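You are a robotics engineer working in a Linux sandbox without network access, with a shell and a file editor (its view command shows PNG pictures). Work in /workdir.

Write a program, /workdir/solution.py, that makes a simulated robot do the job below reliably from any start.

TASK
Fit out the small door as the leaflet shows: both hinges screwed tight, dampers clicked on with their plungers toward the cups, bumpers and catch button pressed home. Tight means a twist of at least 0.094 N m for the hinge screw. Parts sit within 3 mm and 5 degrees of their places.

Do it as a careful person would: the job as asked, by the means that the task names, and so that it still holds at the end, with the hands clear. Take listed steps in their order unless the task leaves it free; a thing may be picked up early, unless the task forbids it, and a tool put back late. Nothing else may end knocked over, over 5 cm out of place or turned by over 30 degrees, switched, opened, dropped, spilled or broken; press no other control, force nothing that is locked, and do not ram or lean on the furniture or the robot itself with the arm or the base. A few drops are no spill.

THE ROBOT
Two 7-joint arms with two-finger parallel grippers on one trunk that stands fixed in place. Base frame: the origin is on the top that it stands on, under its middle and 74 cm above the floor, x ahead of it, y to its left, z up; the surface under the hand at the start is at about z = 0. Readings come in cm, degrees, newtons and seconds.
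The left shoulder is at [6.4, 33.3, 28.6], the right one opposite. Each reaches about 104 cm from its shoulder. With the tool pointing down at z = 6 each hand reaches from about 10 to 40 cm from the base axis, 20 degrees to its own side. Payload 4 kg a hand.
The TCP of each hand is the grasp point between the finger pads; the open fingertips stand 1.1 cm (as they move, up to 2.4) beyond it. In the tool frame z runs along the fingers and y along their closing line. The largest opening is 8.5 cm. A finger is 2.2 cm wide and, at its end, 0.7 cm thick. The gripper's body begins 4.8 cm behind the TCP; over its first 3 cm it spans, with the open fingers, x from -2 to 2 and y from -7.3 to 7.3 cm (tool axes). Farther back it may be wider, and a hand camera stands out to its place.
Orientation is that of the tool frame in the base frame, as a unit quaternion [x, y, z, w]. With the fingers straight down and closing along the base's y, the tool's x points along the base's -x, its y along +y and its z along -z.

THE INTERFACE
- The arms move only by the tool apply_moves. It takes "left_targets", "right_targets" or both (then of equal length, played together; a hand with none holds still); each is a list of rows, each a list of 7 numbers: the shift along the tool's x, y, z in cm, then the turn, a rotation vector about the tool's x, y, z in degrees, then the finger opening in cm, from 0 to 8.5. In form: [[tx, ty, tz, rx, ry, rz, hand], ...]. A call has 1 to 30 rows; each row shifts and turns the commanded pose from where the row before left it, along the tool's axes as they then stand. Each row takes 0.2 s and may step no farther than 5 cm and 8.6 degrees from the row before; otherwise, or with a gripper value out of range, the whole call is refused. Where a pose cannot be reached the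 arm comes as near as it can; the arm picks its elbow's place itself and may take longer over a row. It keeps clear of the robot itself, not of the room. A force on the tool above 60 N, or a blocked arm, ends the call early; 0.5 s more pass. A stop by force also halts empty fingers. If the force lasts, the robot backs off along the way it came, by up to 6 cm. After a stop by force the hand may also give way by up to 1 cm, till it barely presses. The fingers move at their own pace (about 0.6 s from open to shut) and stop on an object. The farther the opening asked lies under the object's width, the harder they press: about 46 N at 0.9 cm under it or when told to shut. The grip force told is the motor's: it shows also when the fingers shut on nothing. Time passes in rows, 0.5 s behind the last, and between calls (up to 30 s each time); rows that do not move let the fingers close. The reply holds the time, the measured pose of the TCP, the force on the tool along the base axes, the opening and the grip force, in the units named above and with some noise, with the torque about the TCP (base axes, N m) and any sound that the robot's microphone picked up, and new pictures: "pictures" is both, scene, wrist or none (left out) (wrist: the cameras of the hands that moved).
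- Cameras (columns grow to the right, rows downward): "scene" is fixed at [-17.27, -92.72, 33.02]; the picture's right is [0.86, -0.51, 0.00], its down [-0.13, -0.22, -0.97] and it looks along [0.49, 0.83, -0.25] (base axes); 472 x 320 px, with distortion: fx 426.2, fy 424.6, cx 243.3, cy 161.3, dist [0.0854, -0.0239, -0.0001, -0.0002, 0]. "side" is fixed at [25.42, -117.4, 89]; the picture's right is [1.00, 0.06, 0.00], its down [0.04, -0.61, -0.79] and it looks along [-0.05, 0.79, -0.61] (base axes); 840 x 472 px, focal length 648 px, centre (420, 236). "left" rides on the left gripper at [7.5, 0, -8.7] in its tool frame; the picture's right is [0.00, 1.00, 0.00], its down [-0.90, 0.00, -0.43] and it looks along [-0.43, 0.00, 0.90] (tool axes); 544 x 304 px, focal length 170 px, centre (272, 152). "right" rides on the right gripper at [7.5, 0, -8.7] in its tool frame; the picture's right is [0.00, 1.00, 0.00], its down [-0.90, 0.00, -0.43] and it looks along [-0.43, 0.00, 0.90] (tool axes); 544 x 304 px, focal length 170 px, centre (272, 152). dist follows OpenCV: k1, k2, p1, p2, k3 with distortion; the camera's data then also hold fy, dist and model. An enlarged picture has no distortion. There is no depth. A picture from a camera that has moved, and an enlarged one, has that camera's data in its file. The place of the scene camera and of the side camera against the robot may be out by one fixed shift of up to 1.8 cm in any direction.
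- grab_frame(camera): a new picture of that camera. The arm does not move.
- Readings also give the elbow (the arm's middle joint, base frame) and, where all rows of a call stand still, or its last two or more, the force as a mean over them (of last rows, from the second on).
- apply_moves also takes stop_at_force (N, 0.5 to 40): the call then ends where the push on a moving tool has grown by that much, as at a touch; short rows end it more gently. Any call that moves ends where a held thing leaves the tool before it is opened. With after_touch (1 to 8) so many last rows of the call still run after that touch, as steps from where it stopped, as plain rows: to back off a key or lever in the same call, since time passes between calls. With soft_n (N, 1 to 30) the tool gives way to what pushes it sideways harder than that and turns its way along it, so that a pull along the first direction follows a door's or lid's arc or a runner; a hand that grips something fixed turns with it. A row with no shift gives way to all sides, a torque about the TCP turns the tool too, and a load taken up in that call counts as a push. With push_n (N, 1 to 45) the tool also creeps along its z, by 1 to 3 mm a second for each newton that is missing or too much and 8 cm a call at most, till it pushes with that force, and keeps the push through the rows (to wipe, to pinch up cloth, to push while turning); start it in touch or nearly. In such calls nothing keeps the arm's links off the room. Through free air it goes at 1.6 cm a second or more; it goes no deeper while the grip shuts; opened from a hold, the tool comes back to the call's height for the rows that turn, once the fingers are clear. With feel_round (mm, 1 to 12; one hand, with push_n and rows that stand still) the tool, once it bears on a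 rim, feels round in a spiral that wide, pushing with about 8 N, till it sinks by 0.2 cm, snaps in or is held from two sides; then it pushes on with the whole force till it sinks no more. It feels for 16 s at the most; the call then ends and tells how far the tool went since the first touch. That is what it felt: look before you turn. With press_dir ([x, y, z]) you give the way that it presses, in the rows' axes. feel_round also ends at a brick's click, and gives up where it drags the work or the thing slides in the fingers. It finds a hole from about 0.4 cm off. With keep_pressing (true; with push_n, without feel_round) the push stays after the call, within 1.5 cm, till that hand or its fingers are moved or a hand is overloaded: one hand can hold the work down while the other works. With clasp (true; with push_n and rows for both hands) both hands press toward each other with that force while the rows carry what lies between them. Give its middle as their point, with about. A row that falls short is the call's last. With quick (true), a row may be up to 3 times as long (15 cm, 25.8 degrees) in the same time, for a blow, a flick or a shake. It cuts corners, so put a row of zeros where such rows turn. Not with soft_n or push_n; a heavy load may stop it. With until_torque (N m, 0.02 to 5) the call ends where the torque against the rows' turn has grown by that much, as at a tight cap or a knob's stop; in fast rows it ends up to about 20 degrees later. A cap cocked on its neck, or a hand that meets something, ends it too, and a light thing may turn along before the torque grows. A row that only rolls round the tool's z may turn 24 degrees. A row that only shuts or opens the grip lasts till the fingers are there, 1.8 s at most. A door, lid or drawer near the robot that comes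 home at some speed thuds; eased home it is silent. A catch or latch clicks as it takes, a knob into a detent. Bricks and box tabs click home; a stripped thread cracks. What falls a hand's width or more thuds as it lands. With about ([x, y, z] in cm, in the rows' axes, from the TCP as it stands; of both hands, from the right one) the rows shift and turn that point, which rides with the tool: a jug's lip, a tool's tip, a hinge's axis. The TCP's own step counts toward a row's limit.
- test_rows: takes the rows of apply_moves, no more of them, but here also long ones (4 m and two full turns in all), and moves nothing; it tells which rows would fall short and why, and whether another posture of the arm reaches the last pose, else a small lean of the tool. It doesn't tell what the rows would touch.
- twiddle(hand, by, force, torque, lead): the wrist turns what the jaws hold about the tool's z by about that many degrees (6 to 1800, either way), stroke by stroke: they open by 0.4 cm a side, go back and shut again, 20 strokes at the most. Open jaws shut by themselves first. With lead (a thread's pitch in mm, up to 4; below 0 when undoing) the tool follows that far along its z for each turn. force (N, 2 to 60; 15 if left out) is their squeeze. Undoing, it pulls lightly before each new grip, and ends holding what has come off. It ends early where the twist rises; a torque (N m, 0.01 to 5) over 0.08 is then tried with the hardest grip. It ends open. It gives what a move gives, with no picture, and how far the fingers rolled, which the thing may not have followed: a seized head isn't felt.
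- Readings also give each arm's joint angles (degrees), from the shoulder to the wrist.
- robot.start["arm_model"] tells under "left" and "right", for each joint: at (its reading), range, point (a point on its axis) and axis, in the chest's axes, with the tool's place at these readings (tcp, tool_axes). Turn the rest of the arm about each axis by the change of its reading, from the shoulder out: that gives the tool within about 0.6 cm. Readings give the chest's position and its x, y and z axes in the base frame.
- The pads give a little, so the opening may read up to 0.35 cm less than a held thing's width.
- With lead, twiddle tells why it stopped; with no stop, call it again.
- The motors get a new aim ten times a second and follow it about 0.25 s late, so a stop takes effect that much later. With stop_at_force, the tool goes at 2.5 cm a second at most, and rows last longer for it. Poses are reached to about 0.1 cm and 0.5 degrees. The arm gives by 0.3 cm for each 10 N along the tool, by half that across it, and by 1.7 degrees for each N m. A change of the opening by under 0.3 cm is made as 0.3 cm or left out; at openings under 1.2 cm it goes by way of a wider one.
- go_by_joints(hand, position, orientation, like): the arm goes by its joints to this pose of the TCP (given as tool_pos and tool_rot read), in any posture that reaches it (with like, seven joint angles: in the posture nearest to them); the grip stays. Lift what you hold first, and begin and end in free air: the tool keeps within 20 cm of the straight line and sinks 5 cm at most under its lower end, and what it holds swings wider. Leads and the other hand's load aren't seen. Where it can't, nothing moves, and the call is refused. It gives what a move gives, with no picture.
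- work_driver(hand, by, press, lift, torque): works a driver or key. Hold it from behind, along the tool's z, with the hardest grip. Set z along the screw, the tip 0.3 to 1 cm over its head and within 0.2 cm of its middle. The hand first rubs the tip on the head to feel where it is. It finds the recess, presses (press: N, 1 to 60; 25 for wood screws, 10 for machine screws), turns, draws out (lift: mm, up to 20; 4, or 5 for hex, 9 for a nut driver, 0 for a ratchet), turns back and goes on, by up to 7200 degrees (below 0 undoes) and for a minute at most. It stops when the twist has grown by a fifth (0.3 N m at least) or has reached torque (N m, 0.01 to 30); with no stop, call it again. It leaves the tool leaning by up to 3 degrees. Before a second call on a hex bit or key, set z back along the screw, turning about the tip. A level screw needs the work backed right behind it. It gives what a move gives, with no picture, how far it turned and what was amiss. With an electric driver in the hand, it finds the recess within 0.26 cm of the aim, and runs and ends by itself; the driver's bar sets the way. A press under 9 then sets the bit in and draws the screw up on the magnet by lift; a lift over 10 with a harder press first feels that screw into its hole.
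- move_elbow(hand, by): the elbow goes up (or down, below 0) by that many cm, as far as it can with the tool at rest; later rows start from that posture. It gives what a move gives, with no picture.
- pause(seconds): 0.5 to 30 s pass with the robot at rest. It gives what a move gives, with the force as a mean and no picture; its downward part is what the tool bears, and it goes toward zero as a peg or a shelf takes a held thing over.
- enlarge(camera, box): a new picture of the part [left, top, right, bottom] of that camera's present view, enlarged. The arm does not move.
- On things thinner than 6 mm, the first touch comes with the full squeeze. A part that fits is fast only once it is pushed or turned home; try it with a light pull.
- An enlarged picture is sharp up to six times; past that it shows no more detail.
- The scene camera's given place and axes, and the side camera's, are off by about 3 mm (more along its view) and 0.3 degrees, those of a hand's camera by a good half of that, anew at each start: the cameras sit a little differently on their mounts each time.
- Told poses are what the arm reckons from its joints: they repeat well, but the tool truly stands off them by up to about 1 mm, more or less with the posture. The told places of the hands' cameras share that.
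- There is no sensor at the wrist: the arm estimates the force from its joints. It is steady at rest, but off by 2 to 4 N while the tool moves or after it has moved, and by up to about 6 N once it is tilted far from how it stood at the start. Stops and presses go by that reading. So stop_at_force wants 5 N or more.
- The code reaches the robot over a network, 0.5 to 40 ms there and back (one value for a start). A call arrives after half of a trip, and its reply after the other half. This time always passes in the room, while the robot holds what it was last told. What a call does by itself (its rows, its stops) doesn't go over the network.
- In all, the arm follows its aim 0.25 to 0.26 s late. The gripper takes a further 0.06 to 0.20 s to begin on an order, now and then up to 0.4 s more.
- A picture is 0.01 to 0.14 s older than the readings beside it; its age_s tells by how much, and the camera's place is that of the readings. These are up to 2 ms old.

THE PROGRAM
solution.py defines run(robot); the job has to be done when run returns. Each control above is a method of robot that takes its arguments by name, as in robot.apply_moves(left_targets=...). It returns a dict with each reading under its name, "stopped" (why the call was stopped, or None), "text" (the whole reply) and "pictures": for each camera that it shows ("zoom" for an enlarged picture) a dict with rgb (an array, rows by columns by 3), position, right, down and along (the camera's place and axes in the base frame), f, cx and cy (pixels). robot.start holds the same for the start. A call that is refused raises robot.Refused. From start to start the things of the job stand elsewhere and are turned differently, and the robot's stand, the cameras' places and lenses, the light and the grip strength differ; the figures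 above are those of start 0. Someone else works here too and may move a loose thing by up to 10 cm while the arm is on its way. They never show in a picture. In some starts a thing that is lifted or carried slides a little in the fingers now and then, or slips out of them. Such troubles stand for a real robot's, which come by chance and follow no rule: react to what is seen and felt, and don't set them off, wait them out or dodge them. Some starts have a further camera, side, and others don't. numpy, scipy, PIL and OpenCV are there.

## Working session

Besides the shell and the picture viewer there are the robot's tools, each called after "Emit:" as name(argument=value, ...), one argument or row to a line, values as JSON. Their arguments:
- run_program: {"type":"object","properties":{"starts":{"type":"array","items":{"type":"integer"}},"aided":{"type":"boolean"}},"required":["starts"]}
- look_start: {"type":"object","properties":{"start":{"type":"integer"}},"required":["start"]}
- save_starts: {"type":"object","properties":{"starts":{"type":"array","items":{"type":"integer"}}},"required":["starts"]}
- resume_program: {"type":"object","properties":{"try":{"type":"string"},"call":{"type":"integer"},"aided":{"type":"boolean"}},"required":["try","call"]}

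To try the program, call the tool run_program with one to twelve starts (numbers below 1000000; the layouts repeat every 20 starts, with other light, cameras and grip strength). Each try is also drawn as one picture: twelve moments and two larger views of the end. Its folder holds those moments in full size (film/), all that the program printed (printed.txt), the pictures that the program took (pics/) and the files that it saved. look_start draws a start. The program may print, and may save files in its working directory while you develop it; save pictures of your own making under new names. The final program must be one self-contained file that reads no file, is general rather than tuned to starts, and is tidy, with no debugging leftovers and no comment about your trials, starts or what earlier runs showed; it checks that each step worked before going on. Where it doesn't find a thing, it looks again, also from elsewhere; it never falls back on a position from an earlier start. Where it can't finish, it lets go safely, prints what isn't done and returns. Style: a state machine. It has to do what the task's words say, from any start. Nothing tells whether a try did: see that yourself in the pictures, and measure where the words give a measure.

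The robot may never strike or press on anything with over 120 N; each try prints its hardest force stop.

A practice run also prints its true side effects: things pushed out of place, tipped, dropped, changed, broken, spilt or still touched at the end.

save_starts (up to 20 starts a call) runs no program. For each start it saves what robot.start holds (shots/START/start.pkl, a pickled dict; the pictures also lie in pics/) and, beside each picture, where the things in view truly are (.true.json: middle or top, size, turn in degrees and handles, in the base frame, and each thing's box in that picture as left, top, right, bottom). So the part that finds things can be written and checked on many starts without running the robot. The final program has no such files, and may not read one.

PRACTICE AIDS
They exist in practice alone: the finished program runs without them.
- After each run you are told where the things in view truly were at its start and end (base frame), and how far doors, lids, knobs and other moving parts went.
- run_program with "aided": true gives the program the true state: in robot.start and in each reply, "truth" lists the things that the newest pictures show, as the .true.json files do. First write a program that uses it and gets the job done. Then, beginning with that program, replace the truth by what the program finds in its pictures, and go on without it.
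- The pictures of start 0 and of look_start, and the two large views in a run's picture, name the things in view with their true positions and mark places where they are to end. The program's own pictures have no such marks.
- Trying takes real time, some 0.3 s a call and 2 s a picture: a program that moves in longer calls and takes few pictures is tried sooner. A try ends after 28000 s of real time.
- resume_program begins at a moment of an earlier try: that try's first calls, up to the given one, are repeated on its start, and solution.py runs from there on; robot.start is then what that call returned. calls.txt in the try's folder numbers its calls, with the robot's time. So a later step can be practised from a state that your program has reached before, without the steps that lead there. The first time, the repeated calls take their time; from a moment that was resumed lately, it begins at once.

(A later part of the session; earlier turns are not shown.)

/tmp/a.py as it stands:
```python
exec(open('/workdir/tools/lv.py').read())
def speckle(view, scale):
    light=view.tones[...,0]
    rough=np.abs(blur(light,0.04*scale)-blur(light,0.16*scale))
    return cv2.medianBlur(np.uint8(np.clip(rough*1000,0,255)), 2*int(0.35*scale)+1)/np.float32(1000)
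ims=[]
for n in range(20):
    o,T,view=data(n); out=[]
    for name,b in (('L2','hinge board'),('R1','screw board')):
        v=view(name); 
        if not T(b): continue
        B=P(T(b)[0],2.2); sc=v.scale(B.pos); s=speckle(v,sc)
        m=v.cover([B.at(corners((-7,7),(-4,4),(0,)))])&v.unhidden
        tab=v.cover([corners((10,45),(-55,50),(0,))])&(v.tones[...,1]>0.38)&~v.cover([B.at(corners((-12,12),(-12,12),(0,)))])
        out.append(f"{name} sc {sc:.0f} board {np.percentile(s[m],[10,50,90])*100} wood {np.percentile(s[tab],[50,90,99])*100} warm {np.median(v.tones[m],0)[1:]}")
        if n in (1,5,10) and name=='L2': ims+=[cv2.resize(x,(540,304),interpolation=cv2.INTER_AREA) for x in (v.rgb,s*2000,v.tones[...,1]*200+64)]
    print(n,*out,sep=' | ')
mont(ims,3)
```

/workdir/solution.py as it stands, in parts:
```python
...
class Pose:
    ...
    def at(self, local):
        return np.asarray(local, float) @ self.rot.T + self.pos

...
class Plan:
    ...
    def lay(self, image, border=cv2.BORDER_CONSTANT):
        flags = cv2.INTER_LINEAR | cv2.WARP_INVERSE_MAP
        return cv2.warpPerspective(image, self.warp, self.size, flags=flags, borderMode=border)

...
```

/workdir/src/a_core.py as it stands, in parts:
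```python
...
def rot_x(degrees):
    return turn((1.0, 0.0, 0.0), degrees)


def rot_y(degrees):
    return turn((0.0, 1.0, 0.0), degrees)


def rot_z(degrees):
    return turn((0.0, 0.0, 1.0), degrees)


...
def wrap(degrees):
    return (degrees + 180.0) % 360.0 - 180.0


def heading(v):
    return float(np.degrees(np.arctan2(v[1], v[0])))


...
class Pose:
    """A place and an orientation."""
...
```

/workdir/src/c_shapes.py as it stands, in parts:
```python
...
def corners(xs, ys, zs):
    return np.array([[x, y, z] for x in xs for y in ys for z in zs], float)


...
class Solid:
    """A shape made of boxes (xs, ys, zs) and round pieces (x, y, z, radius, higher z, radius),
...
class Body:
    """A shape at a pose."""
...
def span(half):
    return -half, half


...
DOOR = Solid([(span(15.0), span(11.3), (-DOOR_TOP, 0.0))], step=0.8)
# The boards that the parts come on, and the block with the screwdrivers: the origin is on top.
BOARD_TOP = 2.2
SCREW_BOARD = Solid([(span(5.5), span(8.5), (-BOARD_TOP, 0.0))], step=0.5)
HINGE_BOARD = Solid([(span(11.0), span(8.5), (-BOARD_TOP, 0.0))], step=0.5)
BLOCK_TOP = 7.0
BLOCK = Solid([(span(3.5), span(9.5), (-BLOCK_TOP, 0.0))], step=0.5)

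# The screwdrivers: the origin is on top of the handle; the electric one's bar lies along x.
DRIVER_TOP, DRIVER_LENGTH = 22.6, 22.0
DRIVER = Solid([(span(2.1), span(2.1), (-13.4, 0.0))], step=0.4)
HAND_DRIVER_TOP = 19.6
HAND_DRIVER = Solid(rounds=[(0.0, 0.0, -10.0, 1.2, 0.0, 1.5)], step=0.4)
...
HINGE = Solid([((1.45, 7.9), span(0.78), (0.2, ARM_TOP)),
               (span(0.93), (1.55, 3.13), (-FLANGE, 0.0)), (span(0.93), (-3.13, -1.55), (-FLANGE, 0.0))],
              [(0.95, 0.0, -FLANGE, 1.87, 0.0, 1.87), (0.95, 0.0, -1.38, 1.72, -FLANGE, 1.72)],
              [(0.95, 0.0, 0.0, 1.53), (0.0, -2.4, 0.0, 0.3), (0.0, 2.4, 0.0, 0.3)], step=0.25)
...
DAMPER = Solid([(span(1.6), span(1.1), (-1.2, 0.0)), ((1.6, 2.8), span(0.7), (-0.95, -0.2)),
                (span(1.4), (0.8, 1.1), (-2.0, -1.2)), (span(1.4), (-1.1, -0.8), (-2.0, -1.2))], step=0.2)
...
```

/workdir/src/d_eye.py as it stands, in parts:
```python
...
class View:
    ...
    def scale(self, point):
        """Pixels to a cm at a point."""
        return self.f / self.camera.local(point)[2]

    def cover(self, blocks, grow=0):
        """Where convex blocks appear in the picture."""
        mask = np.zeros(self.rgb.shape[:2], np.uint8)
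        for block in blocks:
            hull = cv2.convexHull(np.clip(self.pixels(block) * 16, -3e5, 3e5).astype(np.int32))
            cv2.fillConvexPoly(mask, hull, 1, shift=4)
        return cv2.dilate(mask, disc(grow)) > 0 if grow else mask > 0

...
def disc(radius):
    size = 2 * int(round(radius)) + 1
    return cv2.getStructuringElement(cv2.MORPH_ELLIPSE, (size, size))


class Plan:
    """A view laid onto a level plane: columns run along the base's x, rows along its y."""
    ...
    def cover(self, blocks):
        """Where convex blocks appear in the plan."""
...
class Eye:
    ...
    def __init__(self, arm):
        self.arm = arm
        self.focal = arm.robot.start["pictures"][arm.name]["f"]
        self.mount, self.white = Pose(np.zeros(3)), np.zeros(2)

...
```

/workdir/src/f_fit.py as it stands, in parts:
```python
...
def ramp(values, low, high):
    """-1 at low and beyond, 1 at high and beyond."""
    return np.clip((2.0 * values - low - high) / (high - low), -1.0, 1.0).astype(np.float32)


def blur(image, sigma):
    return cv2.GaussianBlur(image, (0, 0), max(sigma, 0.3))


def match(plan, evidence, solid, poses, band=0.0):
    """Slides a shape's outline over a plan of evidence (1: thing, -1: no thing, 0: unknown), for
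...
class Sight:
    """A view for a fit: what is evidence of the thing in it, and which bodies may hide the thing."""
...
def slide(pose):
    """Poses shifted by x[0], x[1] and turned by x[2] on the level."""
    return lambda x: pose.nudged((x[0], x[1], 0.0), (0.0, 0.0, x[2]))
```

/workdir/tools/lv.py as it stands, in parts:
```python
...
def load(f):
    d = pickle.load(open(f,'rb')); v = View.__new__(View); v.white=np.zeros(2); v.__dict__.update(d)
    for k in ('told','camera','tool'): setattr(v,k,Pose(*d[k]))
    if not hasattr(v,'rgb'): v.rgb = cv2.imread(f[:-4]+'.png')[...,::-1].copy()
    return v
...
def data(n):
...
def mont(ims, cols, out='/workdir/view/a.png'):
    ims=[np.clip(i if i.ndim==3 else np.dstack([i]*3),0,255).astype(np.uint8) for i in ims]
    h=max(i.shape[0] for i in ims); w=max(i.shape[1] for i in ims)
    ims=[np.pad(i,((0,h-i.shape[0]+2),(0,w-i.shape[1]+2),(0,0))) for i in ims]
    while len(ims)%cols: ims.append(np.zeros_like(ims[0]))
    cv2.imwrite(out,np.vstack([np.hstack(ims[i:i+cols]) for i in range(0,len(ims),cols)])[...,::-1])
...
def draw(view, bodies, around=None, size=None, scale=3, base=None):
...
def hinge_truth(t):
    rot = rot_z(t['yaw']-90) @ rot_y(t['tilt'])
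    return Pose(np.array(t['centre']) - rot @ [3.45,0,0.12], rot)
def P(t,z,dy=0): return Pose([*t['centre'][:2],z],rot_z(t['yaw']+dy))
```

View /workdir/view/a.png

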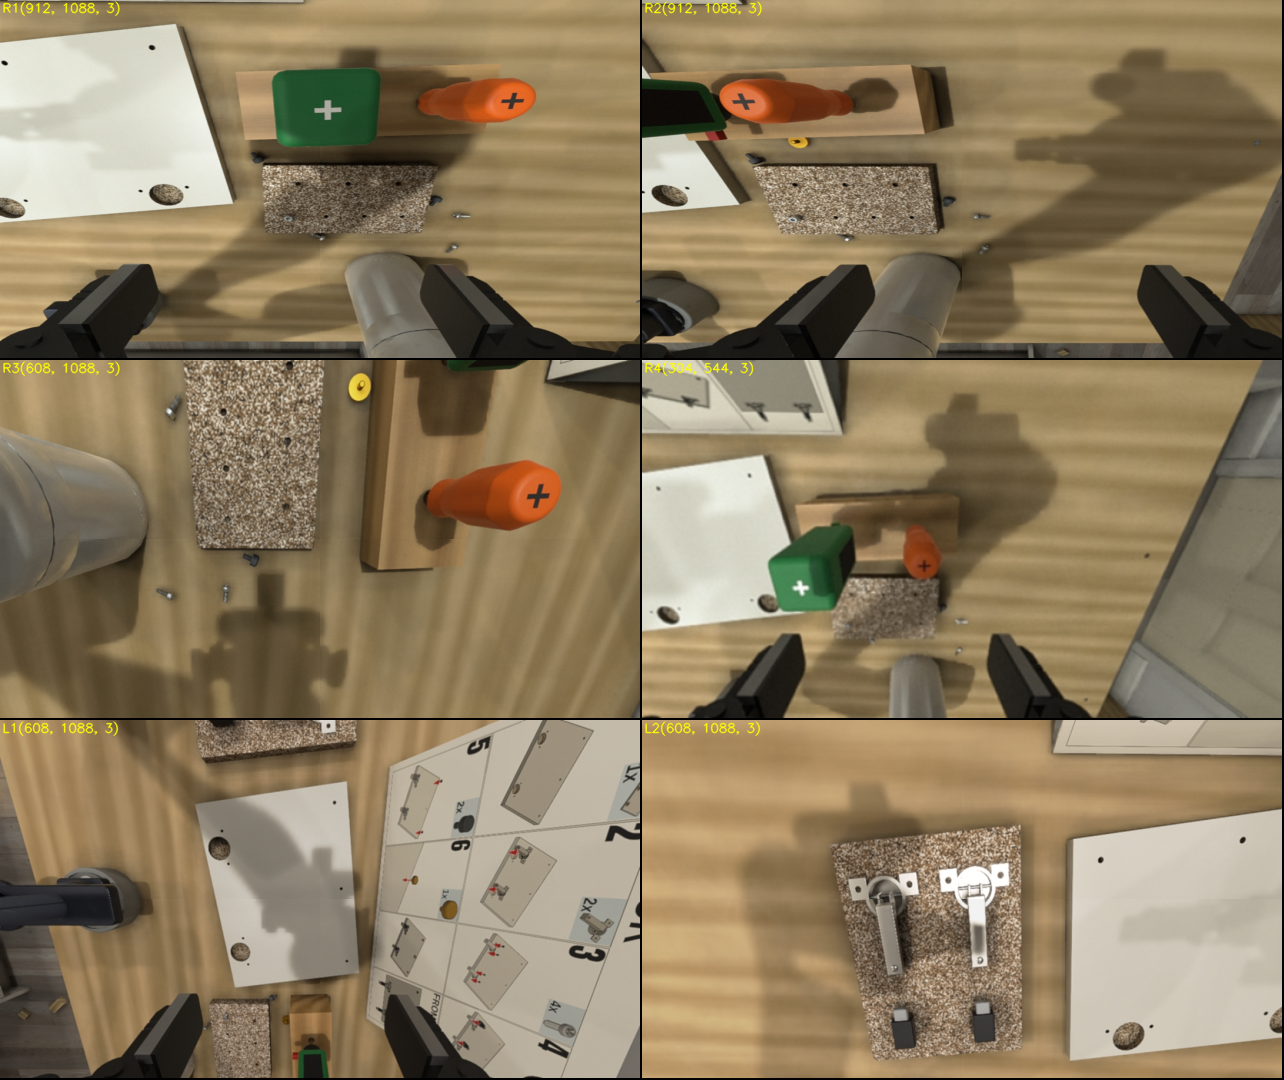

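```bash
cd /workdir; sed -i 's/self.mount, self.white = Pose(np.zeros(3)), np.zeros(2)/self.mount, self.white = Pose(np.zeros(3)), np.zeros(2, np.float32)/' src/d_eye.py; sed -i 's/v.white=np.zeros(2);/v.white=np.zeros(2,np.float32);/' tools/lv.py; python3 /tmp/a.py
```

```text
0 | R1 sc 18 board [ 9.4 11.7 14.5] wood [ 0.7  2.7 14.9] warm [0.28 0.  ]
1 | L2 sc 17 board [ 6.7  8.6 10.8] wood [0.3 0.6 2.7] warm [ 0.2 -0. ] | R1 sc 18 board [ 9.9 12.1 15. ] wood [ 0.6  1.7 10.7] warm [0.28 0.  ]
2 | L2 sc 19 board [ 7.3 10.9 14.3] wood [0.5 0.8 5.3] warm [0.22 0.  ] | R1 sc 17 board [ 8.3 10.5 13. ] wood [0.3 1.2 5.3] warm [0.3 0. ]
3 | L2 sc 17 board [ 7.3 10.6 13.5] wood [0.2 0.6 6.1] warm [ 0.21 -0.  ] | R1 sc 18 board [ 8.4 10.7 13.1] wood [0.5 1.2 6.3] warm [0.29 0.  ]
4 | L2 sc 17 board [ 6.  11.4 14.7] wood [0.4 0.6 6.5] warm [0.24 0.  ]
5 | L2 sc 17 board [ 9.7 12.2 15.2] wood [0.3 0.6 6.5] warm [0.25 0.01] | R1 sc 18 board [ 9.7 11.9 14.6] wood [0.3 1.3 8.1] warm [0.28 0.01]
6 | L2 sc 18 board [ 5.6  8.5 11.1] wood [0.3 0.6 2. ] warm [0.2 0. ]
7 | L2 sc 18 board [ 5.5  8.2 11.4] wood [0.4 0.7 2.4] warm [ 0.21 -0.  ] | R1 sc 18 board [ 9.4 11.8 14.5] wood [ 0.3  1.3 10. ] warm [0.3 0. ]
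8 | L2 sc 18 board [ 6.8 10.4 13.3] wood [0.3 0.7 5.1] warm [ 0.2 -0. ] | R1 sc 17 board [ 7.5  9.7 12.1] wood [0.7 2.3 7.9] warm [ 0.26 -0.  ]
9 | L2 sc 19 board [ 5.8  8.6 11.5] wood [0.5 0.8 2.4] warm [ 0.2 -0. ] | R1 sc 17 board [ 8.3 10.2 12.5] wood [ 0.3  1.1 10.4] warm [ 0.28 -0.  ]
10 | L2 sc 16 board [ 7.8 10.2 13. ] wood [ 0.4  0.7 10.5] warm [0.23 0.  ]
11 | L2 sc 17 board [ 5.5  7.9 10.8] wood [0.2 0.5 2. ] warm [ 0.2 -0. ]
12 | L2 sc 18 board [ 7.8 10.4 13.2] wood [ 0.5  0.8 10.1] warm [0.21 0.  ]
13 | L2 sc 17 board [ 5.2  7.9 10.8] wood [0.2 0.5 3.8] warm [ 0.2 -0. ]
14 | L2 sc 18 board [ 7.5 10.7 13.9] wood [0.3 0.6 2.4] warm [0.21 0.  ] | R1 sc 17 board [ 9.3 11.5 14.2] wood [ 0.3  2.  10.8] warm [0.29 0.  ]
15 | L2 sc 17 board [ 4.9  8.3 11.3] wood [0.3 0.5 2.8] warm [0.2 0. ]
16 | L2 sc 19 board [ 6.9 10.2 13.1] wood [0.4 0.7 1.1] warm [ 0.19 -0.  ] | R1 sc 17 board [ 9.3 11.5 13.9] wood [ 0.4  1.8 11.6] warm [0.3 0. ]
17 | L2 sc 18 board [ 6.7  9.5 12.2] wood [0.5 0.8 5.2] warm [ 0.2 -0. ] | R1 sc 17 board [6.  7.7 9.6] wood [ 0.3  2.3 10.6] warm [ 0.22 -0.  ]
18
19
```

View /workdir/view/a.png

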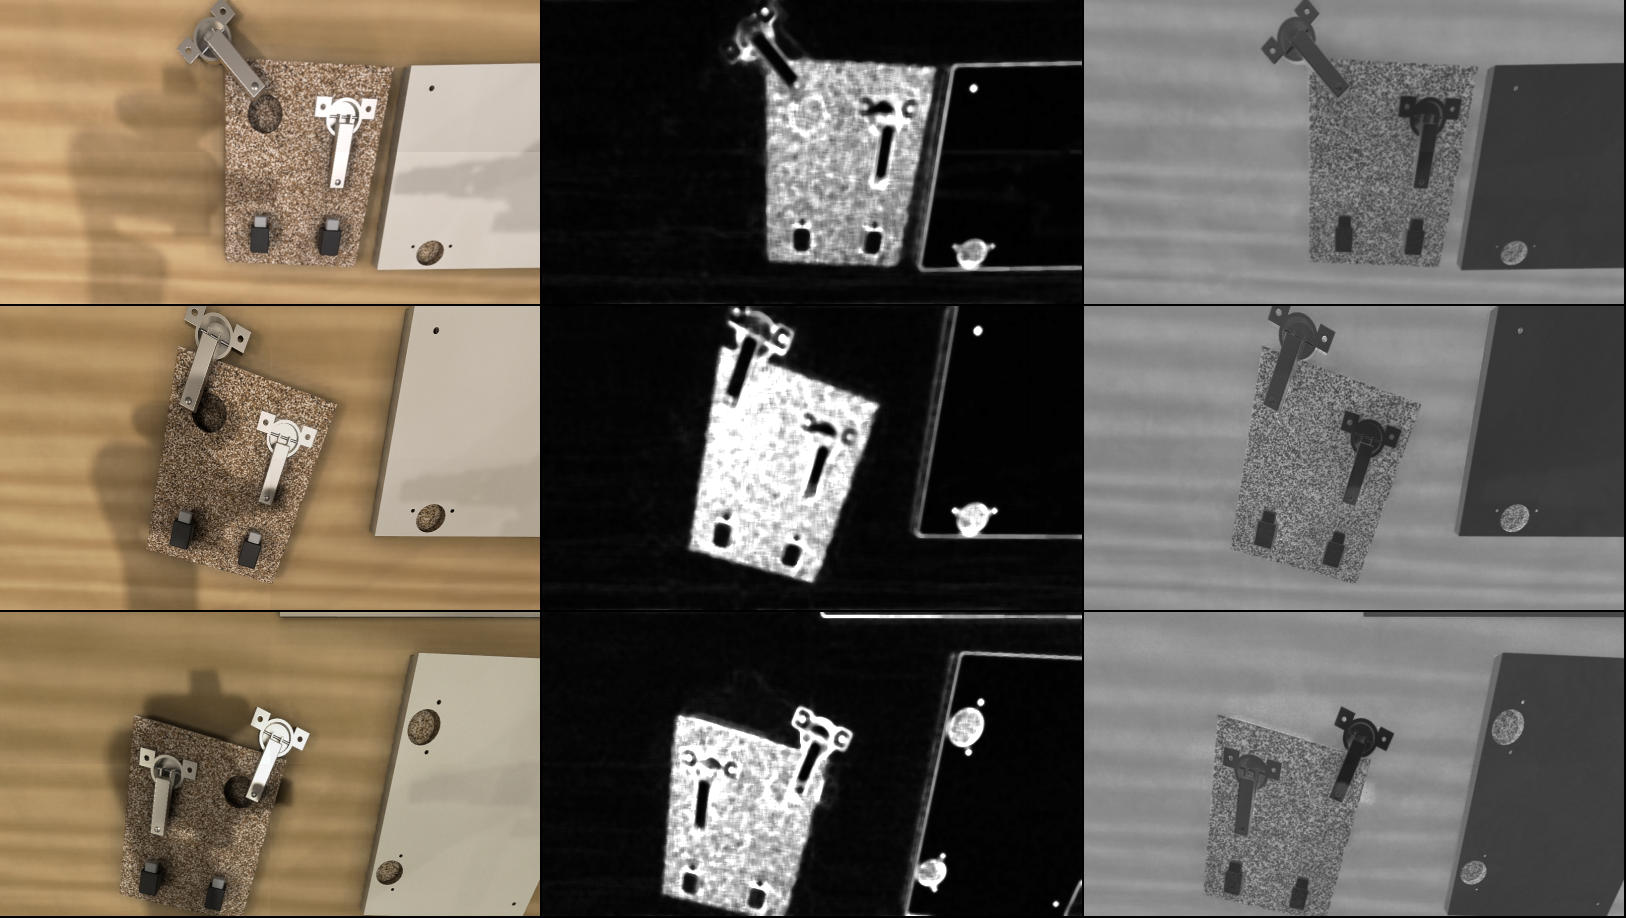

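```bash
cd /workdir; cat >> src/c_shapes.py <<'E'
E
python3 - <<'E'
s=open('/workdir/src/c_shapes.py').read()
s=s.replace('''# The screwdrivers:''','''# The leaflet: the origin is the middle of its foot; it leans back toward x.
LEAFLET = Solid([((0.0, 0.3), span(21.0), (0.0, 32.5))], step=1.0)
LEAFLET_LEAN = 35.5

# The screwdrivers:''')
open('/workdir/src/c_shapes.py','w').write(s)
E
cat > src/g_find.py <<'E'


# ----------------------------------------------------------------------------- finding the larger things

def speckled(view, scale):
    """Evidence of chipboard, in a view with so many pixels to a cm."""
    light = view.tones[..., 0]
    rough = np.uint8(np.clip(1000.0 * np.abs(blur(light, 0.04 * scale) - blur(light, 0.16 * scale)), 0, 255))
    return ramp(cv2.medianBlur(rough, 2 * min(int(0.35 * scale), 25) + 1), 20.0, 60.0)


def colourless(view, scale):
    """Evidence of metal, paper or grey plastic, as against wood and chipboard."""
    return ramp(cv2.morphologyEx(view.tones[..., 1], cv2.MORPH_CLOSE, disc(0.17 * scale)), 0.3, 0.1)


def green(view, scale):
    return ramp(blur(view.tones[..., 2], 0.05 * scale), 0.15, 0.4)


def orange(view, scale):
    tones = blur(view.tones, 0.05 * scale)
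    return np.minimum(ramp(tones[..., 1], 0.8, 1.2), ramp(tones[..., 2], 0.15, 0.0))


def search(view, evidence, solid, poses, reach, step, band, known=()):
    """Matches a shape at some poses within a reach of the first one, leaving known bodies out."""
    plan = Plan(view, poses[0].pos[2], poses[0].pos, reach, step)
    free = ~view.cover([block for body in known for block in body.blocks], 2)
    smooth = blur(evidence * free, 0.4 * step * view.scale(poses[0].pos))
    return match(plan, plan.lay(smooth) * plan.seen, solid, poses, band)


def all_round(place, step, whole=360, rot=np.eye(3)):
    return [Pose(place, rot_z(yaw) @ rot) for yaw in range(0, whole, step)]


def find_board(view, solid, centre, reach, known):
    place = np.r_[centre[:2], BOARD_TOP]
    evidence = speckled(view, view.scale(place))
    score, pose = search(view, evidence, solid, all_round(place, 4, 180), reach, 0.3, 1.2, known)[0]
    if score < 0.4 * np.prod(np.ptp(solid.corners[:, :2], axis=0)):
        return None
    return fit(solid, slide(pose), (0.5, 0.5, 3.0), [Sight(view, evidence, known, 0.3)])[0]


def find_leaflet(view, centre, reach, known):
    place = np.r_[centre[:2], 0.0]
    evidence = colourless(view, view.scale(place))
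    poses = [Pose(place, rot_z(yaw) @ rot_y(LEAFLET_LEAN)) for yaw in range(-30, 31, 3)]
    score, pose = search(view, evidence, LEAFLET, poses, reach, 0.6, 2.0, known)[0]
    return score, pose


def find_driver(view, solid, top, colour, centre, reach):
    """A screwdriver that stands upright, known by its colour."""
    place = np.r_[centre[:2], top]
    evidence = colour(view, view.scale(place))
    for step in (0.3, 0.15):
        score, pose = search(view, evidence, solid, all_round(place, 6, 90), reach, step, 0.6)[0]
        place, reach = pose.pos, 10.0
    return score, pose
E
cat > /tmp/a.py <<'E'
exec(open('/workdir/tools/lv.py').read())
import time
ims=[]
for n in range(20):
    o,T,view=data(n); out=[]; door=Body(DOOR,P(T('small door')[0],1.9))
    t0=time.time()
    for name,b,S,c in (('L2','hinge board',HINGE_BOARD,(30,28)),('R1','screw board',SCREW_BOARD,(25,-28))):
        v=view(name); p=find_board(v,S,c,30,[door])
        if p is None: out.append('none')
        elif T(b): t=T(b)[0]; out.append(f"{(p.pos-t['centre'])[:2]} {(p.yaw-t['yaw']+45)%90-45:.1f}")
        else: out.append(f"at {p.pos[:2]} {p.yaw:.0f}")
    t1=time.time()
    v=view('L1'); s,p=find_leaflet(v,(50,0),40,[door]); t=T('door leaf')
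    out.append(f"leaf {s:.0f} {p.pos[:2]} {p.yaw:.0f} "+(f"{t[0]['centre'][0]-9.65:.1f} {t[0]['centre'][1]} {t[0]['yaw']+90}" if t else ''))
    t2=time.time()
    for nm in ('R4',):
      v=view(nm); 
      for S,top,col,b in ((DRIVER,DRIVER_TOP,green,'electric'),(HAND_DRIVER,HAND_DRIVER_TOP,orange,'cross')):
        s,p=find_driver(v,S,top,col,(38,-30),25); t=T(b)
        out.append(f"{s:.0f} {(p.pos-t[0]['centre'])[:2]}" if t else f"{s:.0f} at {p.pos[:2]}")
    print(n,*out,f'{t1-t0:.1f} {t2-t1:.1f} {time.time()-t2:.1f}',sep=' | ')
E
python3 /tmp/a.py
```

```text
0 | at [34.3  18.47] 0 | [ 0.34 -0.11] 0.3 | leaf 1273 [ 52.4 -16.8] 3  | 27 [-0.1   0.05] | 7 [0.15 0.4 ] | 0.5 0.1 0.1
1 | [ 0.   -0.08] -0.3 | [0.23 0.01] -0.0 | leaf 1745 [51.8 -2.4] 0 51.6 -2.5 1.0 | 23 [-0.05  0.1 ] | 11 [-0.3   0.85] | 0.5 0.1 0.1
2 | [ 0.12 -0.06] -0.5 | [ 0.12 -0.03] 0.1 | leaf 1718 [52.4  0. ] 0  | 22 [-0.25  0.05] | 11 [-0.15  0.3 ] | 0.5 0.1 0.1
3 | [0.16 0.05] 0.3 | [0.15 0.06] 0.0 | leaf 1729 [53.  -1.2] 0  | 22 [-0.25 -0.1 ] | 12 [-0.25  0.35] | 0.5 0.1 0.1
4 | [-0.1   0.03] 0.1 | at [ 21.06 -22.47] -0 | leaf 1870 [47.   3.6] 6 46.4 5.6 4.0 | 31 [0.2 0. ] | 13 [ 0.35 -0.05] | 0.5 0.1 0.1
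5 | [ 0.1  -0.09] -0.0 | [ 0.26 -0.06] 0.2 | leaf 1709 [53.  -0.6] 0 53.0 -0.8 0.0 | 20 [ 0.15 -0.05] | 10 [-0.1  0. ] | 0.5 0.1 0.1
6 | [0. 0.] -0.2 | at [ 26.17 -27.49] 0 | leaf 1851 [50.6 -1.2] 0  | 22 [-0.2  -0.05] | 12 [-0.1  0.3] | 0.5 0.1 0.1
7 | [ 0.14 -0.15] -0.3 | [0.17 0.06] 0.2 | leaf 1784 [53.  -1.2] 0 52.6 -1.1 -1.0 | 23 [-0.05 -0.15] | 9 [-0.05  0.  ] | 0.5 0.1 0.1
8 | [ 0.04 -0.06] -0.0 | [0.04 0.13] -0.1 | leaf 1830 [51.2  5.4] 3  | 25 [-0.15 -0.15] | 8 [-0.1 -0.1] | 0.4 0.1 0.1
9 | [ 0.12 -0.1 ] -0.5 | [-0.08 -0.03] -0.5 | leaf 1824 [51.8  0. ] 0  | 23 [-0.15 -0.15] | 10 [-0.2   0.05] | 0.4 0.1 0.1
10 | [ 0.28 -0.12] 0.1 | at [ 20.99 -22.69] 0 | leaf 1922 [48.2  4.8] 0 47.8 5.0 0.0 | 28 [-0.15 -0.15] | 11 [ 0.4 -0.2] | 0.4 0.1 0.1
11 | [ 0.04 -0.1 ] 0.1 | at [ 21.06 -27.49] -0 | leaf 1896 [45.2 -1.8] 0 45.5 -1.9 0.0 | 28 [0.05 0.  ] | 14 [ 0.3  -0.05] | 0.4 0.1 0.1
12 | [ 0.08 -0.08] 0.2 | at [ 26.31 -27.53] 0 | leaf 1851 [51.8  0.6] -3 51.2 0.5 -2.0 | 21 [-0.25  0.05] | 11 [0.   0.25] | 0.5 0.1 0.1
13 | [ 0.21 -0.07] -0.5 | at [ 21.   -22.49] -1 | leaf 1868 [47.6  8.4] -3 47.0 7.6 0.0 | 26 [-0.05  0.1 ] | 11 [0.25 0.1 ] | 0.4 0.1 0.1
14 | [-0.04 -0.04] -0.3 | [0.31 0.09] -0.6 | leaf 1793 [51.2 -2.4] 3 51.2 -1.5 4.0 | 23 [0.05 0.  ] | 12 [0.05 0.4 ] | 0.4 0.1 0.1
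15 | [ 0.1 -0.2] -0.2 | at [ 21.09 -23.18] 178 | leaf 1927 [46.4  0. ] 6 46.0 0.4 5.0 | 33 [ 0.25 -0.15] | 13 [ 0.35 -0.35] | 0.4 0.1 0.1
16 | [0.05 0.04] 0.5 | [ 0.22 -0.11] -0.0 | leaf 1727 [53.   0.6] 0  | 21 [-0.05 -0.05] | 10 [-0.15  0.05] | 0.4 0.1 0.1
17 | [0.25 0.15] 1.2 | [ 0.46 -0.05] 0.7 | leaf 1658 [51.2 -6.6] -3  | 24 [-0.05  0.15] | 7 [0.   0.55] | 0.5 0.1 0.1
18 | at [31.98 17.4 ] 177 | at [ 26.22 -37.58] 0 | leaf 1773 [52.4 -1.8] 0 52.1 -1.6 1.0 | 25 [0.  0.1] | 11 [0.1 0.4] | 0.4 0.1 0.1
19 | at [32.96 17.41] 0 | at [ 26.16 -37.48] -0 | leaf 1731 [51.2 -4.2] 0 51.1 -4.3 1.0 | 24 [-0.1   0.05] | 14 [0.   0.75] | 0.4 0.1 0.1
```

```bash
cd /workdir; cat > /tmp/a.py <<'E'
exec(open('/workdir/tools/lv.py').read())
ims=[]
for n in (1,11,17):
    o,T,view=data(n); v=view('R2'); B=P(T('tool block')[0],7,90)
    c=draw(v,[Body(BLOCK,B)],B.pos-[0,0,3],13,400)
    tn=blur(v.tones,1.5)
    ims+=[c,draw(v,[],B.pos-[0,0,3],13,400,base=tn[...,2]*12-0.5),draw(v,[],B.pos-[0,0,3],13,400,base=tn[...,1]*4-1.8)]
    m=v.cover([B.at(corners((-3,3),(-9,9),(0,)))])&(tn[...,1]>0.3)&(tn[...,1]<0.8)
    tab=v.cover([corners((10,45),(-65,-45),(0,))])&(tn[...,1]>0.3)
    print(np.percentile(tn[m],[10,50,90],axis=0)[:,1:].T.round(3).tolist(),np.percentile(tn[tab],[10,50,90],axis=0)[:,1:].T.round(3).tolist())
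mont(ims,3)
E
python3 /tmp/a.py
```

```text
[[0.415, 0.464, 0.582], [0.024, 0.041, 0.06]] [[0.357, 0.419, 0.491], [0.051, 0.063, 0.08]]
[[0.36, 0.436, 0.613], [0.012, 0.028, 0.062]] [[0.359, 0.412, 0.474], [0.051, 0.062, 0.076]]
[[0.442, 0.483, 0.627], [0.019, 0.032, 0.071]] [[0.366, 0.418, 0.493], [0.041, 0.059, 0.076]]
```

View /workdir/view/a.png

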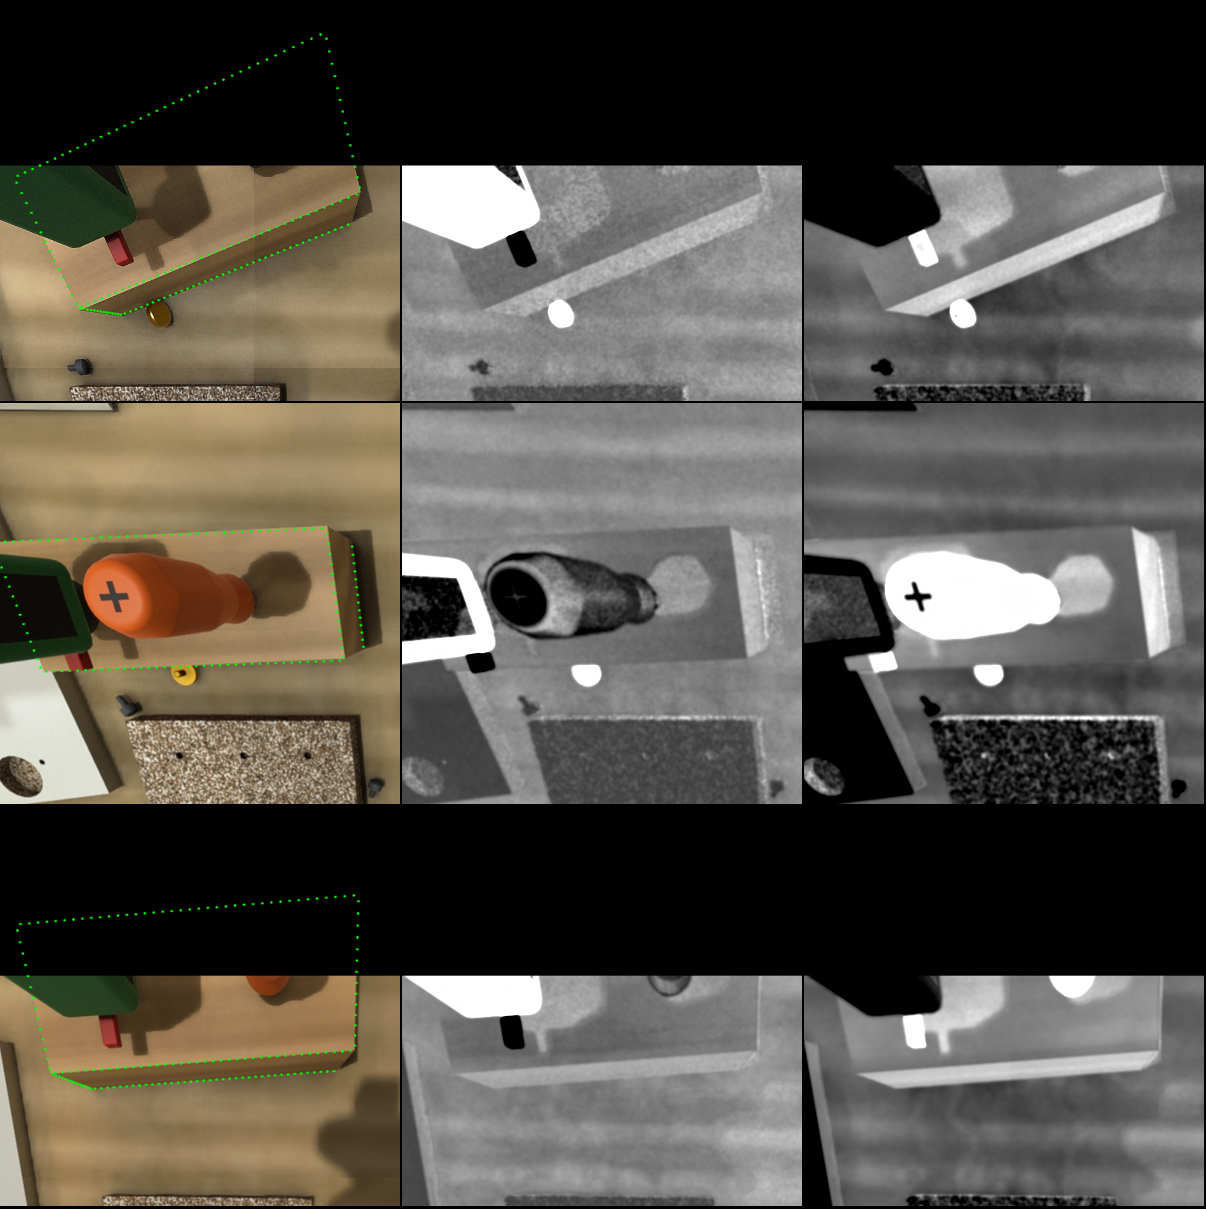

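```bash
cd /workdir; python3 - <<'E'
s=open('/workdir/src/g_find.py').read()
i=s.index('def find_leaflet')
s=s[:i]+'''def find_leaflet(view, centre, reach, known):
    place = np.r_[centre[:2], 0.0]
    evidence = colourless(view, view.scale(place))
    poses = [Pose(place, rot_z(yaw) @ rot_y(LEAFLET_LEAN)) for yaw in range(-30, 31, 2)]
    score, pose = search(view, evidence, LEAFLET, poses, reach, 0.5, 2.0, known)[0]
    return pose if score > 500.0 else None


def find_driver(view, solid, top, colour, centre, reach):
    """A screwdriver that stands upright, known by its colour."""
    place = np.r_[centre[:2], top]
    evidence = colour(view, view.scale(place))
    score, pose = search(view, evidence, solid, all_round(place, 6, 90), reach, 0.2, 0.6)[0]
    return pose if score > 0.6 * np.ptp(solid.corners[:, 0]) ** 2 else None


def find_block(views, driver, hand_driver):
    """The block that the two screwdrivers stand in."""
    place = np.r_[(driver.pos + hand_driver.pos)[:2] / 2, BLOCK_TOP]
    guess = Pose(place, rot_z(heading(driver.pos - hand_driver.pos) + 90.0))
    known = [Body(DRIVER, driver), Body(HAND_DRIVER, hand_driver)]
    sights = [Sight(view, beech(view, view.scale(place)), known, 0.5) for view in views]
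    return fit(BLOCK, slide(guess), (0.6, 0.8, 7.0), sights)[0]


def fit_hinge(views, guess, known=(), spread=1.0):
    """A hinge's pose on a board or on the table, where it may lie askew."""
    pivot = guess.at([3.0, 0.0, 0.5])

    def place(x):
        rot = rot_z(x[3]) @ guess.rot @ rot_y(x[4]) @ rot_x(x[5])
        return Pose(pivot + x[:3] - rot @ [3.0, 0.0, 0.5], rot)

    sights = [Sight(view, colourless(view, view.scale(pivot)), known) for view in views]
    return fit(HINGE, place, spread * np.array([0.4, 0.4, 0.5, 4.0, 5.0, 4.0]), sights, 0.01)


def find_hinges(view, centre, reach, known):
    """The hinges in a view, best first."""
    evidence = colourless(view, view.scale(np.r_[centre[:2], BOARD_TOP]))
    found, known = [], list(known)
    for _ in range(2):
        poses = [pose for height, tilt in ((BOARD_TOP + 0.5, 3.0), (1.6, -6.0))
                 for pose in all_round(np.r_[centre[:2], height], 5, 360, rot_y(tilt))]
        score, pose = search(view, evidence, HINGE, poses, reach, 0.15, 0.5, known)[0]
        if score > 10.0:
            found.append((score, fit_hinge([view], pose, known)))
            known.append(Body(HINGE, pose))
    return found


def find_dampers(view, centre, reach, known):
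    """The dampers that sit on the rails of their board, best first."""
    place = np.r_[centre[:2], RAIL_TOP + 1.3]
    evidence = colourless(view, view.scale(place))
    found, known = [], list(known)
    for _ in range(2):
        score, pose = search(view, evidence, DAMPER, all_round(place, 6), reach, 0.12, 0.5, known)[0]
        if score > 3.0:
            found.append((score, fit(DAMPER, slide(pose), (0.4, 0.4, 6.0), [Sight(view, evidence, known)])))
            known.append(Body(DAMPER, pose))
    return found
'''
s=s.replace('''def search(''','''def beech(view, scale):
    """Evidence of the block's wood, which is a shade redder than the table's."""
    _, warm, greenness = cv2.split(blur(view.tones, 0.1 * scale))
    shade, wooden = greenness - 0.15 * warm, np.abs(warm - 0.5) < 0.2
    return ramp(shade - np.median(shade[wooden]), -0.005, -0.025) * wooden


def search(''')
open('/workdir/src/g_find.py','w').write(s)
s=open('/workdir/src/c_shapes.py').read()
s=s.replace("BOARD_TOP = 2.2\n","BOARD_TOP, RAIL_TOP = 2.2, 3.4\n")
open('/workdir/src/c_shapes.py','w').write(s)
E
cat > /tmp/a.py <<'E'
exec(open('/workdir/tools/lv.py').read())
import time
ims=[]
for n in range(20):
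    o,T,view=data(n); out=[]; door=Body(DOOR,P(T('small door')[0],1.9))
    v=view('R4'); e=find_driver(v,DRIVER,DRIVER_TOP,green,(38,-30),25); h=find_driver(v,HAND_DRIVER,HAND_DRIVER_TOP,orange,(38,-30),25)
    if T('tool block'):
        b=find_block([v,view('R1')],e,h); t=T('tool block')[0]; out.append(f"blk {(b.pos-t['centre'])[:2]} {(b.yaw-t['yaw']+45)%90-45:.1f}")
    v=view('L2'); t0=time.time(); hb=find_board(v,HINGE_BOARD,(30,28),30,[door]); known=[door]
    for s,(p,q) in find_hinges(v,hb.pos,22,known):
        t=min(T('soft'),key=lambda t:np.linalg.norm(hinge_truth(t).pos-p.pos)); known.append(Body(HINGE,p))
        out.append(f"H{s:.0f} {q:.1f} {p.at([3.45,0,.12])-t['centre']} {wrap(p.yaw-t['yaw']+90):.1f} {-np.degrees(np.arcsin(p.rot[2,0])):.0f}/{t['tilt']}")
    t1=time.time()
    for s,(p,q) in find_dampers(v,hb.pos,14,known):
      if T('clip'):
        t=min(T('clip'),key=lambda t:np.linalg.norm(t['centre']-p.pos))
        out.append(f"D{s:.0f} {q:.1f} {(p.at([.6,0,0])-t['centre'])[:2]} {wrap(p.yaw-t['yaw']-90):.0f}")
    print(n,*out,f'{t1-t0:.1f} {time.time()-t1:.1f}',sep='|')
E
python3 /tmp/a.py | sed 's/  */ /g'
```

```text
0|H32 0.8 [0.21 0.17 0.2 ] 1.1 4/3|H32 0.8 [0.09 0.14 0.35] 0.6 4/3|D13 0.5 [ 0.16 -0.07] 2|D12 0.6 [ 0.05 -0.09] 4|1.6 0.7
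1|blk [-0.19 0.48] 0.6|H30 0.7 [0.09 0.05 0.24] -0.1 4/3|H27 0.6 [-0.08 -0.15 0.05] 2.6 -1/12|D12 0.5 [ 0.07 -0.13] 3|D12 0.8 [ 0.07 -0.01] 0|1.6 0.8
2|blk [-0.06 -0. ] 0.1|H33 0.9 [ 0.14 -0. 0.1 ] -0.5 4/3|H30 1.0 [-0. 0.02 0.39] -0.5 3/3|D14 0.7 [ 0.11 -0.1 ] 0|D14 1.1 [ 0.11 -0.03] -0|1.7 0.7
3|H32 0.8 [ 0.19 -0.01 0.24] 0.3 4/3|H28 0.7 [0.14 0.06 0.26] 0.3 4/3|D14 0.8 [ 0.13 -0.02] -0|D13 0.7 [0.15 0.08] 0|1.6 0.7
4|H35 1.0 [-0.06 0.03 0.29] 0.1 3/3|H34 1.0 [-0.08 0.04 0.03] 0.4 1/3|D14 0.6 [-0.11 -0.02] 0|D13 0.9 [-0.1 0.02] 0|1.7 0.7
5|H34 0.9 [ 0.05 -0.01 0.21] 0.2 4/3|H28 0.9 [ 0.08 -0.04 -0.17] -0.5 -3/3|D14 0.6 [ 0.02 -0.09] -1|D14 0.9 [ 0.05 -0.06] 1|1.7 0.7
6|blk [0. 0.06] 0.4|H34 0.9 [ 0.08 -0.1 0.29] 0.1 4/3|H29 0.7 [0.06 0.02 0.44] 0.6 4/3|D13 0.7 [ 0. -0.02] 0|D12 0.9 [0.01 0. ] 1|1.8 0.7
7|H31 0.9 [ 0.13 -0.2 0.3 ] 0.0 0/3|H29 0.8 [ 0.1 -0.11 0.57] -0.0 4/3|D13 0.6 [ 0.07 -0.15] -0|D11 0.9 [ 0.12 -0.09] 1|1.6 0.7
8|H33 1.0 [ 0.05 -0.08 0.37] -0.1 3/3|H30 0.8 [-0. -0.01 0.36] 0.1 3/3|D13 0.9 [ 0.02 -0.08] -0|D13 0.8 [ 0. -0.02] 0|1.7 0.7
9|H32 0.9 [ 0.01 -0.09 0.27] -0.5 3/3|H29 0.8 [-0.03 -0.03 0.51] -0.1 2/3|D13 0.7 [ 0.06 -0.06] 0|D11 1.0 [ 0.05 -0. ] 0|1.8 0.8
10|H34 0.9 [ 0.1 -0.05 0.15] -0.1 4/3|H32 1.0 [0.01 0.07 0.41] 0.5 2/3|D14 0.6 [ 0.02 -0.1 ] 1|D13 0.8 [ 0.12 -0.03] -0|1.6 0.6
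11|blk [ 0.03 -0.03] 0.4|H33 0.9 [-0.03 -0.07 0.41] 0.1 3/3|H31 0.8 [0.01 0.06 0.53] 0.5 2/3|D12 0.7 [-0.04 -0.03] -0|D12 0.9 [-0.13 0.06] 1|1.6 0.7
12|blk [0.08 0.07] 0.7|H31 0.8 [0.06 0.02 0.44] 0.0 3/3|H30 0.8 [ 0.25 -0.31 0.04] 0.5 1/11|D14 0.8 [ 0.16 -0.06] -2|D13 0.7 [0.11 0.01] 0|1.5 0.7
13|H33 0.9 [ 0.16 -0.06 0.31] -0.2 2/3|H32 0.8 [0.13 0.02 0.66] -0.6 1/3|D13 0.6 [ 0.17 -0.03] 1|D11 0.7 [0.05 0.1 ] -1|1.7 0.7
14|blk [-0.03 0. ] -0.5|H34 0.8 [-0.01 -0.05 0.17] -0.2 3/3|H32 0.9 [ 0.02 -0.13 0.41] 0.1 3/3|D14 1.1 [-0.02 -0.09] 0|D14 0.6 [ 0.07 -0.09] 3|1.5 0.7
15|blk [-0. -0.13] -0.4|H34 0.9 [ 0.06 -0.16 0.29] 0.1 2/3|H32 0.8 [ 0.02 -0.07 0.53] -0.1 1/3|D13 0.6 [ 0.01 -0.23] 1|D11 0.8 [-0.03 -0.1 ] 0|1.5 0.7
16|H32 0.9 [0.03 0.03 0.34] 0.6 2/3|H28 0.7 [0.03 0.05 0.43] 0.4 2/3|D13 0.9 [ 0.1 -0. ] 1|D11 0.9 [0.1 0.1] 1|1.6 0.8Traceback (most recent call last):
  File "/tmp/a.py", line 8, in <module>
    b=find_block([v,view('R1')],e,h); t=T('tool block')[0]; out.append(f"blk {(b.pos-t['centre'])[:2]} {(b.yaw-t['yaw']+45)%90-45:.1f}")
  File "<string>", line 872, in find_block
AttributeError: 'NoneType' object has no attribute 'pos'
```

```bash
cd /workdir; sed -i 's/score > 0.6 \* np.ptp/score > 0.4 * np.ptp/' src/g_find.py; cat > /tmp/a.py <<'E'
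exec(open('/workdir/tools/lv.py').read())
ims=[]
for n in range(20):
    o,T,view=data(n); out=[]; door=Body(DOOR,P(T('small door')[0],1.9))
    v=view('L2'); hb=find_board(v,HINGE_BOARD,(30,28),30,[door]); known=[door]
    hs=[view('h0'),view('h1')]
    for s,(p,q) in find_hinges(v,hb.pos,22,known):
        t=min(T('soft'),key=lambda t:np.linalg.norm(hinge_truth(t).pos-p.pos))
        h=min(hs,key=lambda h:np.linalg.norm((h.tool.pos-p.at([3.6,0,0]))[:2]))
        p,q=fit_hinge([v,h],p,known,1.3); p,q=fit_hinge([v,h],p,known,0.5)
        out.append(f"{q:.1f} {p.at([3.45,0,.12])-t['centre']} {wrap(p.yaw-t['yaw']+90):.1f} {-np.degrees(np.arcsin(p.rot[2,0])):.0f},{np.degrees(np.arcsin(p.rot[2,1])):.0f}/{t['tilt']} z{p.pos[2]:.2f}")
        if n in (1,12,10) : ims.append(draw(h,[Body(HINGE,p)],p.at([3,0,0.5]),5.5,520))
    print(n,*out,sep=' | ')
mont(ims,3)
E
python3 /tmp/a.py | sed 's/  */ /g'
```

```text
0 | 0.6 [ 0.26 -0.01 -0.24] 0.7 4,0/3 z2.26 | 0.5 [0.12 0.1 0.1 ] 0.6 4,-0/3 z2.65
1 | 0.7 [ 0.11 -0. 0.05] -0.1 4,0/3 z2.58 | 0.8 [-0.02 -0.07 -0.16] 1.6 -6,-7/12 z1.58
2 | 0.9 [0.16 0.02 0.03] -0.4 3,-0/3 z2.52 | 0.8 [ 0.09 0.01 -0.02] -0.6 3,-0/3 z2.46
3 | 0.8 [ 0.2 -0.02 0.27] 0.3 1,-1/3 z2.61 | 0.7 [0.14 0.02 0.07] 0.3 5,-1/3 z2.64
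4 | 0.9 [-0.06 0.02 0.4 ] 0.2 -1,-1/3 z2.64 | 0.9 [-0.07 -0.01 0.2 ] 0.3 2,-0/3 z2.61
5 | 0.8 [ 0.06 -0.02 0. ] 0.1 3,0/3 z2.44 | 0.8 [ 0.1 -0.03 -0.18] -0.3 -3,1/3 z1.72
6 | 0.8 [ 0.1 -0.06 0.13] 0.1 2,-0/3 z2.50 | 0.7 [ 0.12 -0. 0.03] 0.4 4,1/3 z2.55
7 | 0.7 [ 0.14 -0.14 0.07] -0.0 2,0/3 z2.44 | 0.7 [ 0.18 -0.12 0.09] 0.0 4,0/3 z2.63
8 | 0.8 [ 0.07 -0.05 0.17] 0.0 2,-1/3 z2.58 | 0.7 [ 0.07 -0.05 -0.05] 0.1 4,-0/3 z2.48
9 | 0.7 [ 0.1 -0. -0.09] -0.5 2,-0/3 z2.32 | 0.7 [ 0.12 -0.03 -0.11] -0.3 3,1/3 z2.35
10 | 0.9 [ 0.08 -0.01 0.06] 0.2 2,-0/3 z2.45 | 0.8 [ 0.07 -0.01 -0.01] 0.3 -3,0/3 z1.91
11 | 0.7 [-0.05 0.02 0.02] 0.1 2,-0/3 z2.43 | 0.7 [0.02 0.04 0.18] 0.3 2,1/3 z2.60
12 | 0.7 [0.15 0.02 0.11] 0.1 1,-0/3 z2.43 | 0.7 [ 0.1 0.02 -0.13] -0.0 -10,-2/11 z1.37
13 | 0.7 [ 0.13 0.02 -0.01] -0.2 3,0/3 z2.45 | 0.8 [0.13 0.05 0.3 ] -0.6 -0,-1/3 z2.57
14 | 0.7 [ 0.03 -0.13 -0.11] -0.1 3,0/3 z2.37 | 0.8 [ 0.08 -0.13 0.12] 0.1 0,0/3 z2.43
15 | 0.7 [ 0.05 -0.05 -0.07] 0.1 2,-0/3 z2.33 | 0.7 [ 0.02 -0.02 0.26] -0.1 -0,-1/3 z2.51
16 | 0.8 [0.07 0.04 0.23] 0.7 2,-1/3 z2.60 | 0.7 [ 0.1 -0.01 0.15] 0.7 3,-0/3 z2.59
17 | 0.6 [ 0.1 -0.07 -0.12] 1.2 4,0/3 z2.40 | 0.7 [ 0.08 -0.12 0.12] 1.3 3,2/3 z2.57
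18 | 0.9 [ 0.08 0.14 -0.03] 1.2 -8,-5/11 z1.55 | 0.8 [ 0.16 0.07 -0.12] 0.0 3,1/3 z2.34
19 | 0.6 [ 0.17 -0.01 -0.14] 0.6 5,-1/3 z2.42 | 1.0 [0.09 0.05 0.08] -0.0 -5,1/11 z1.85
```

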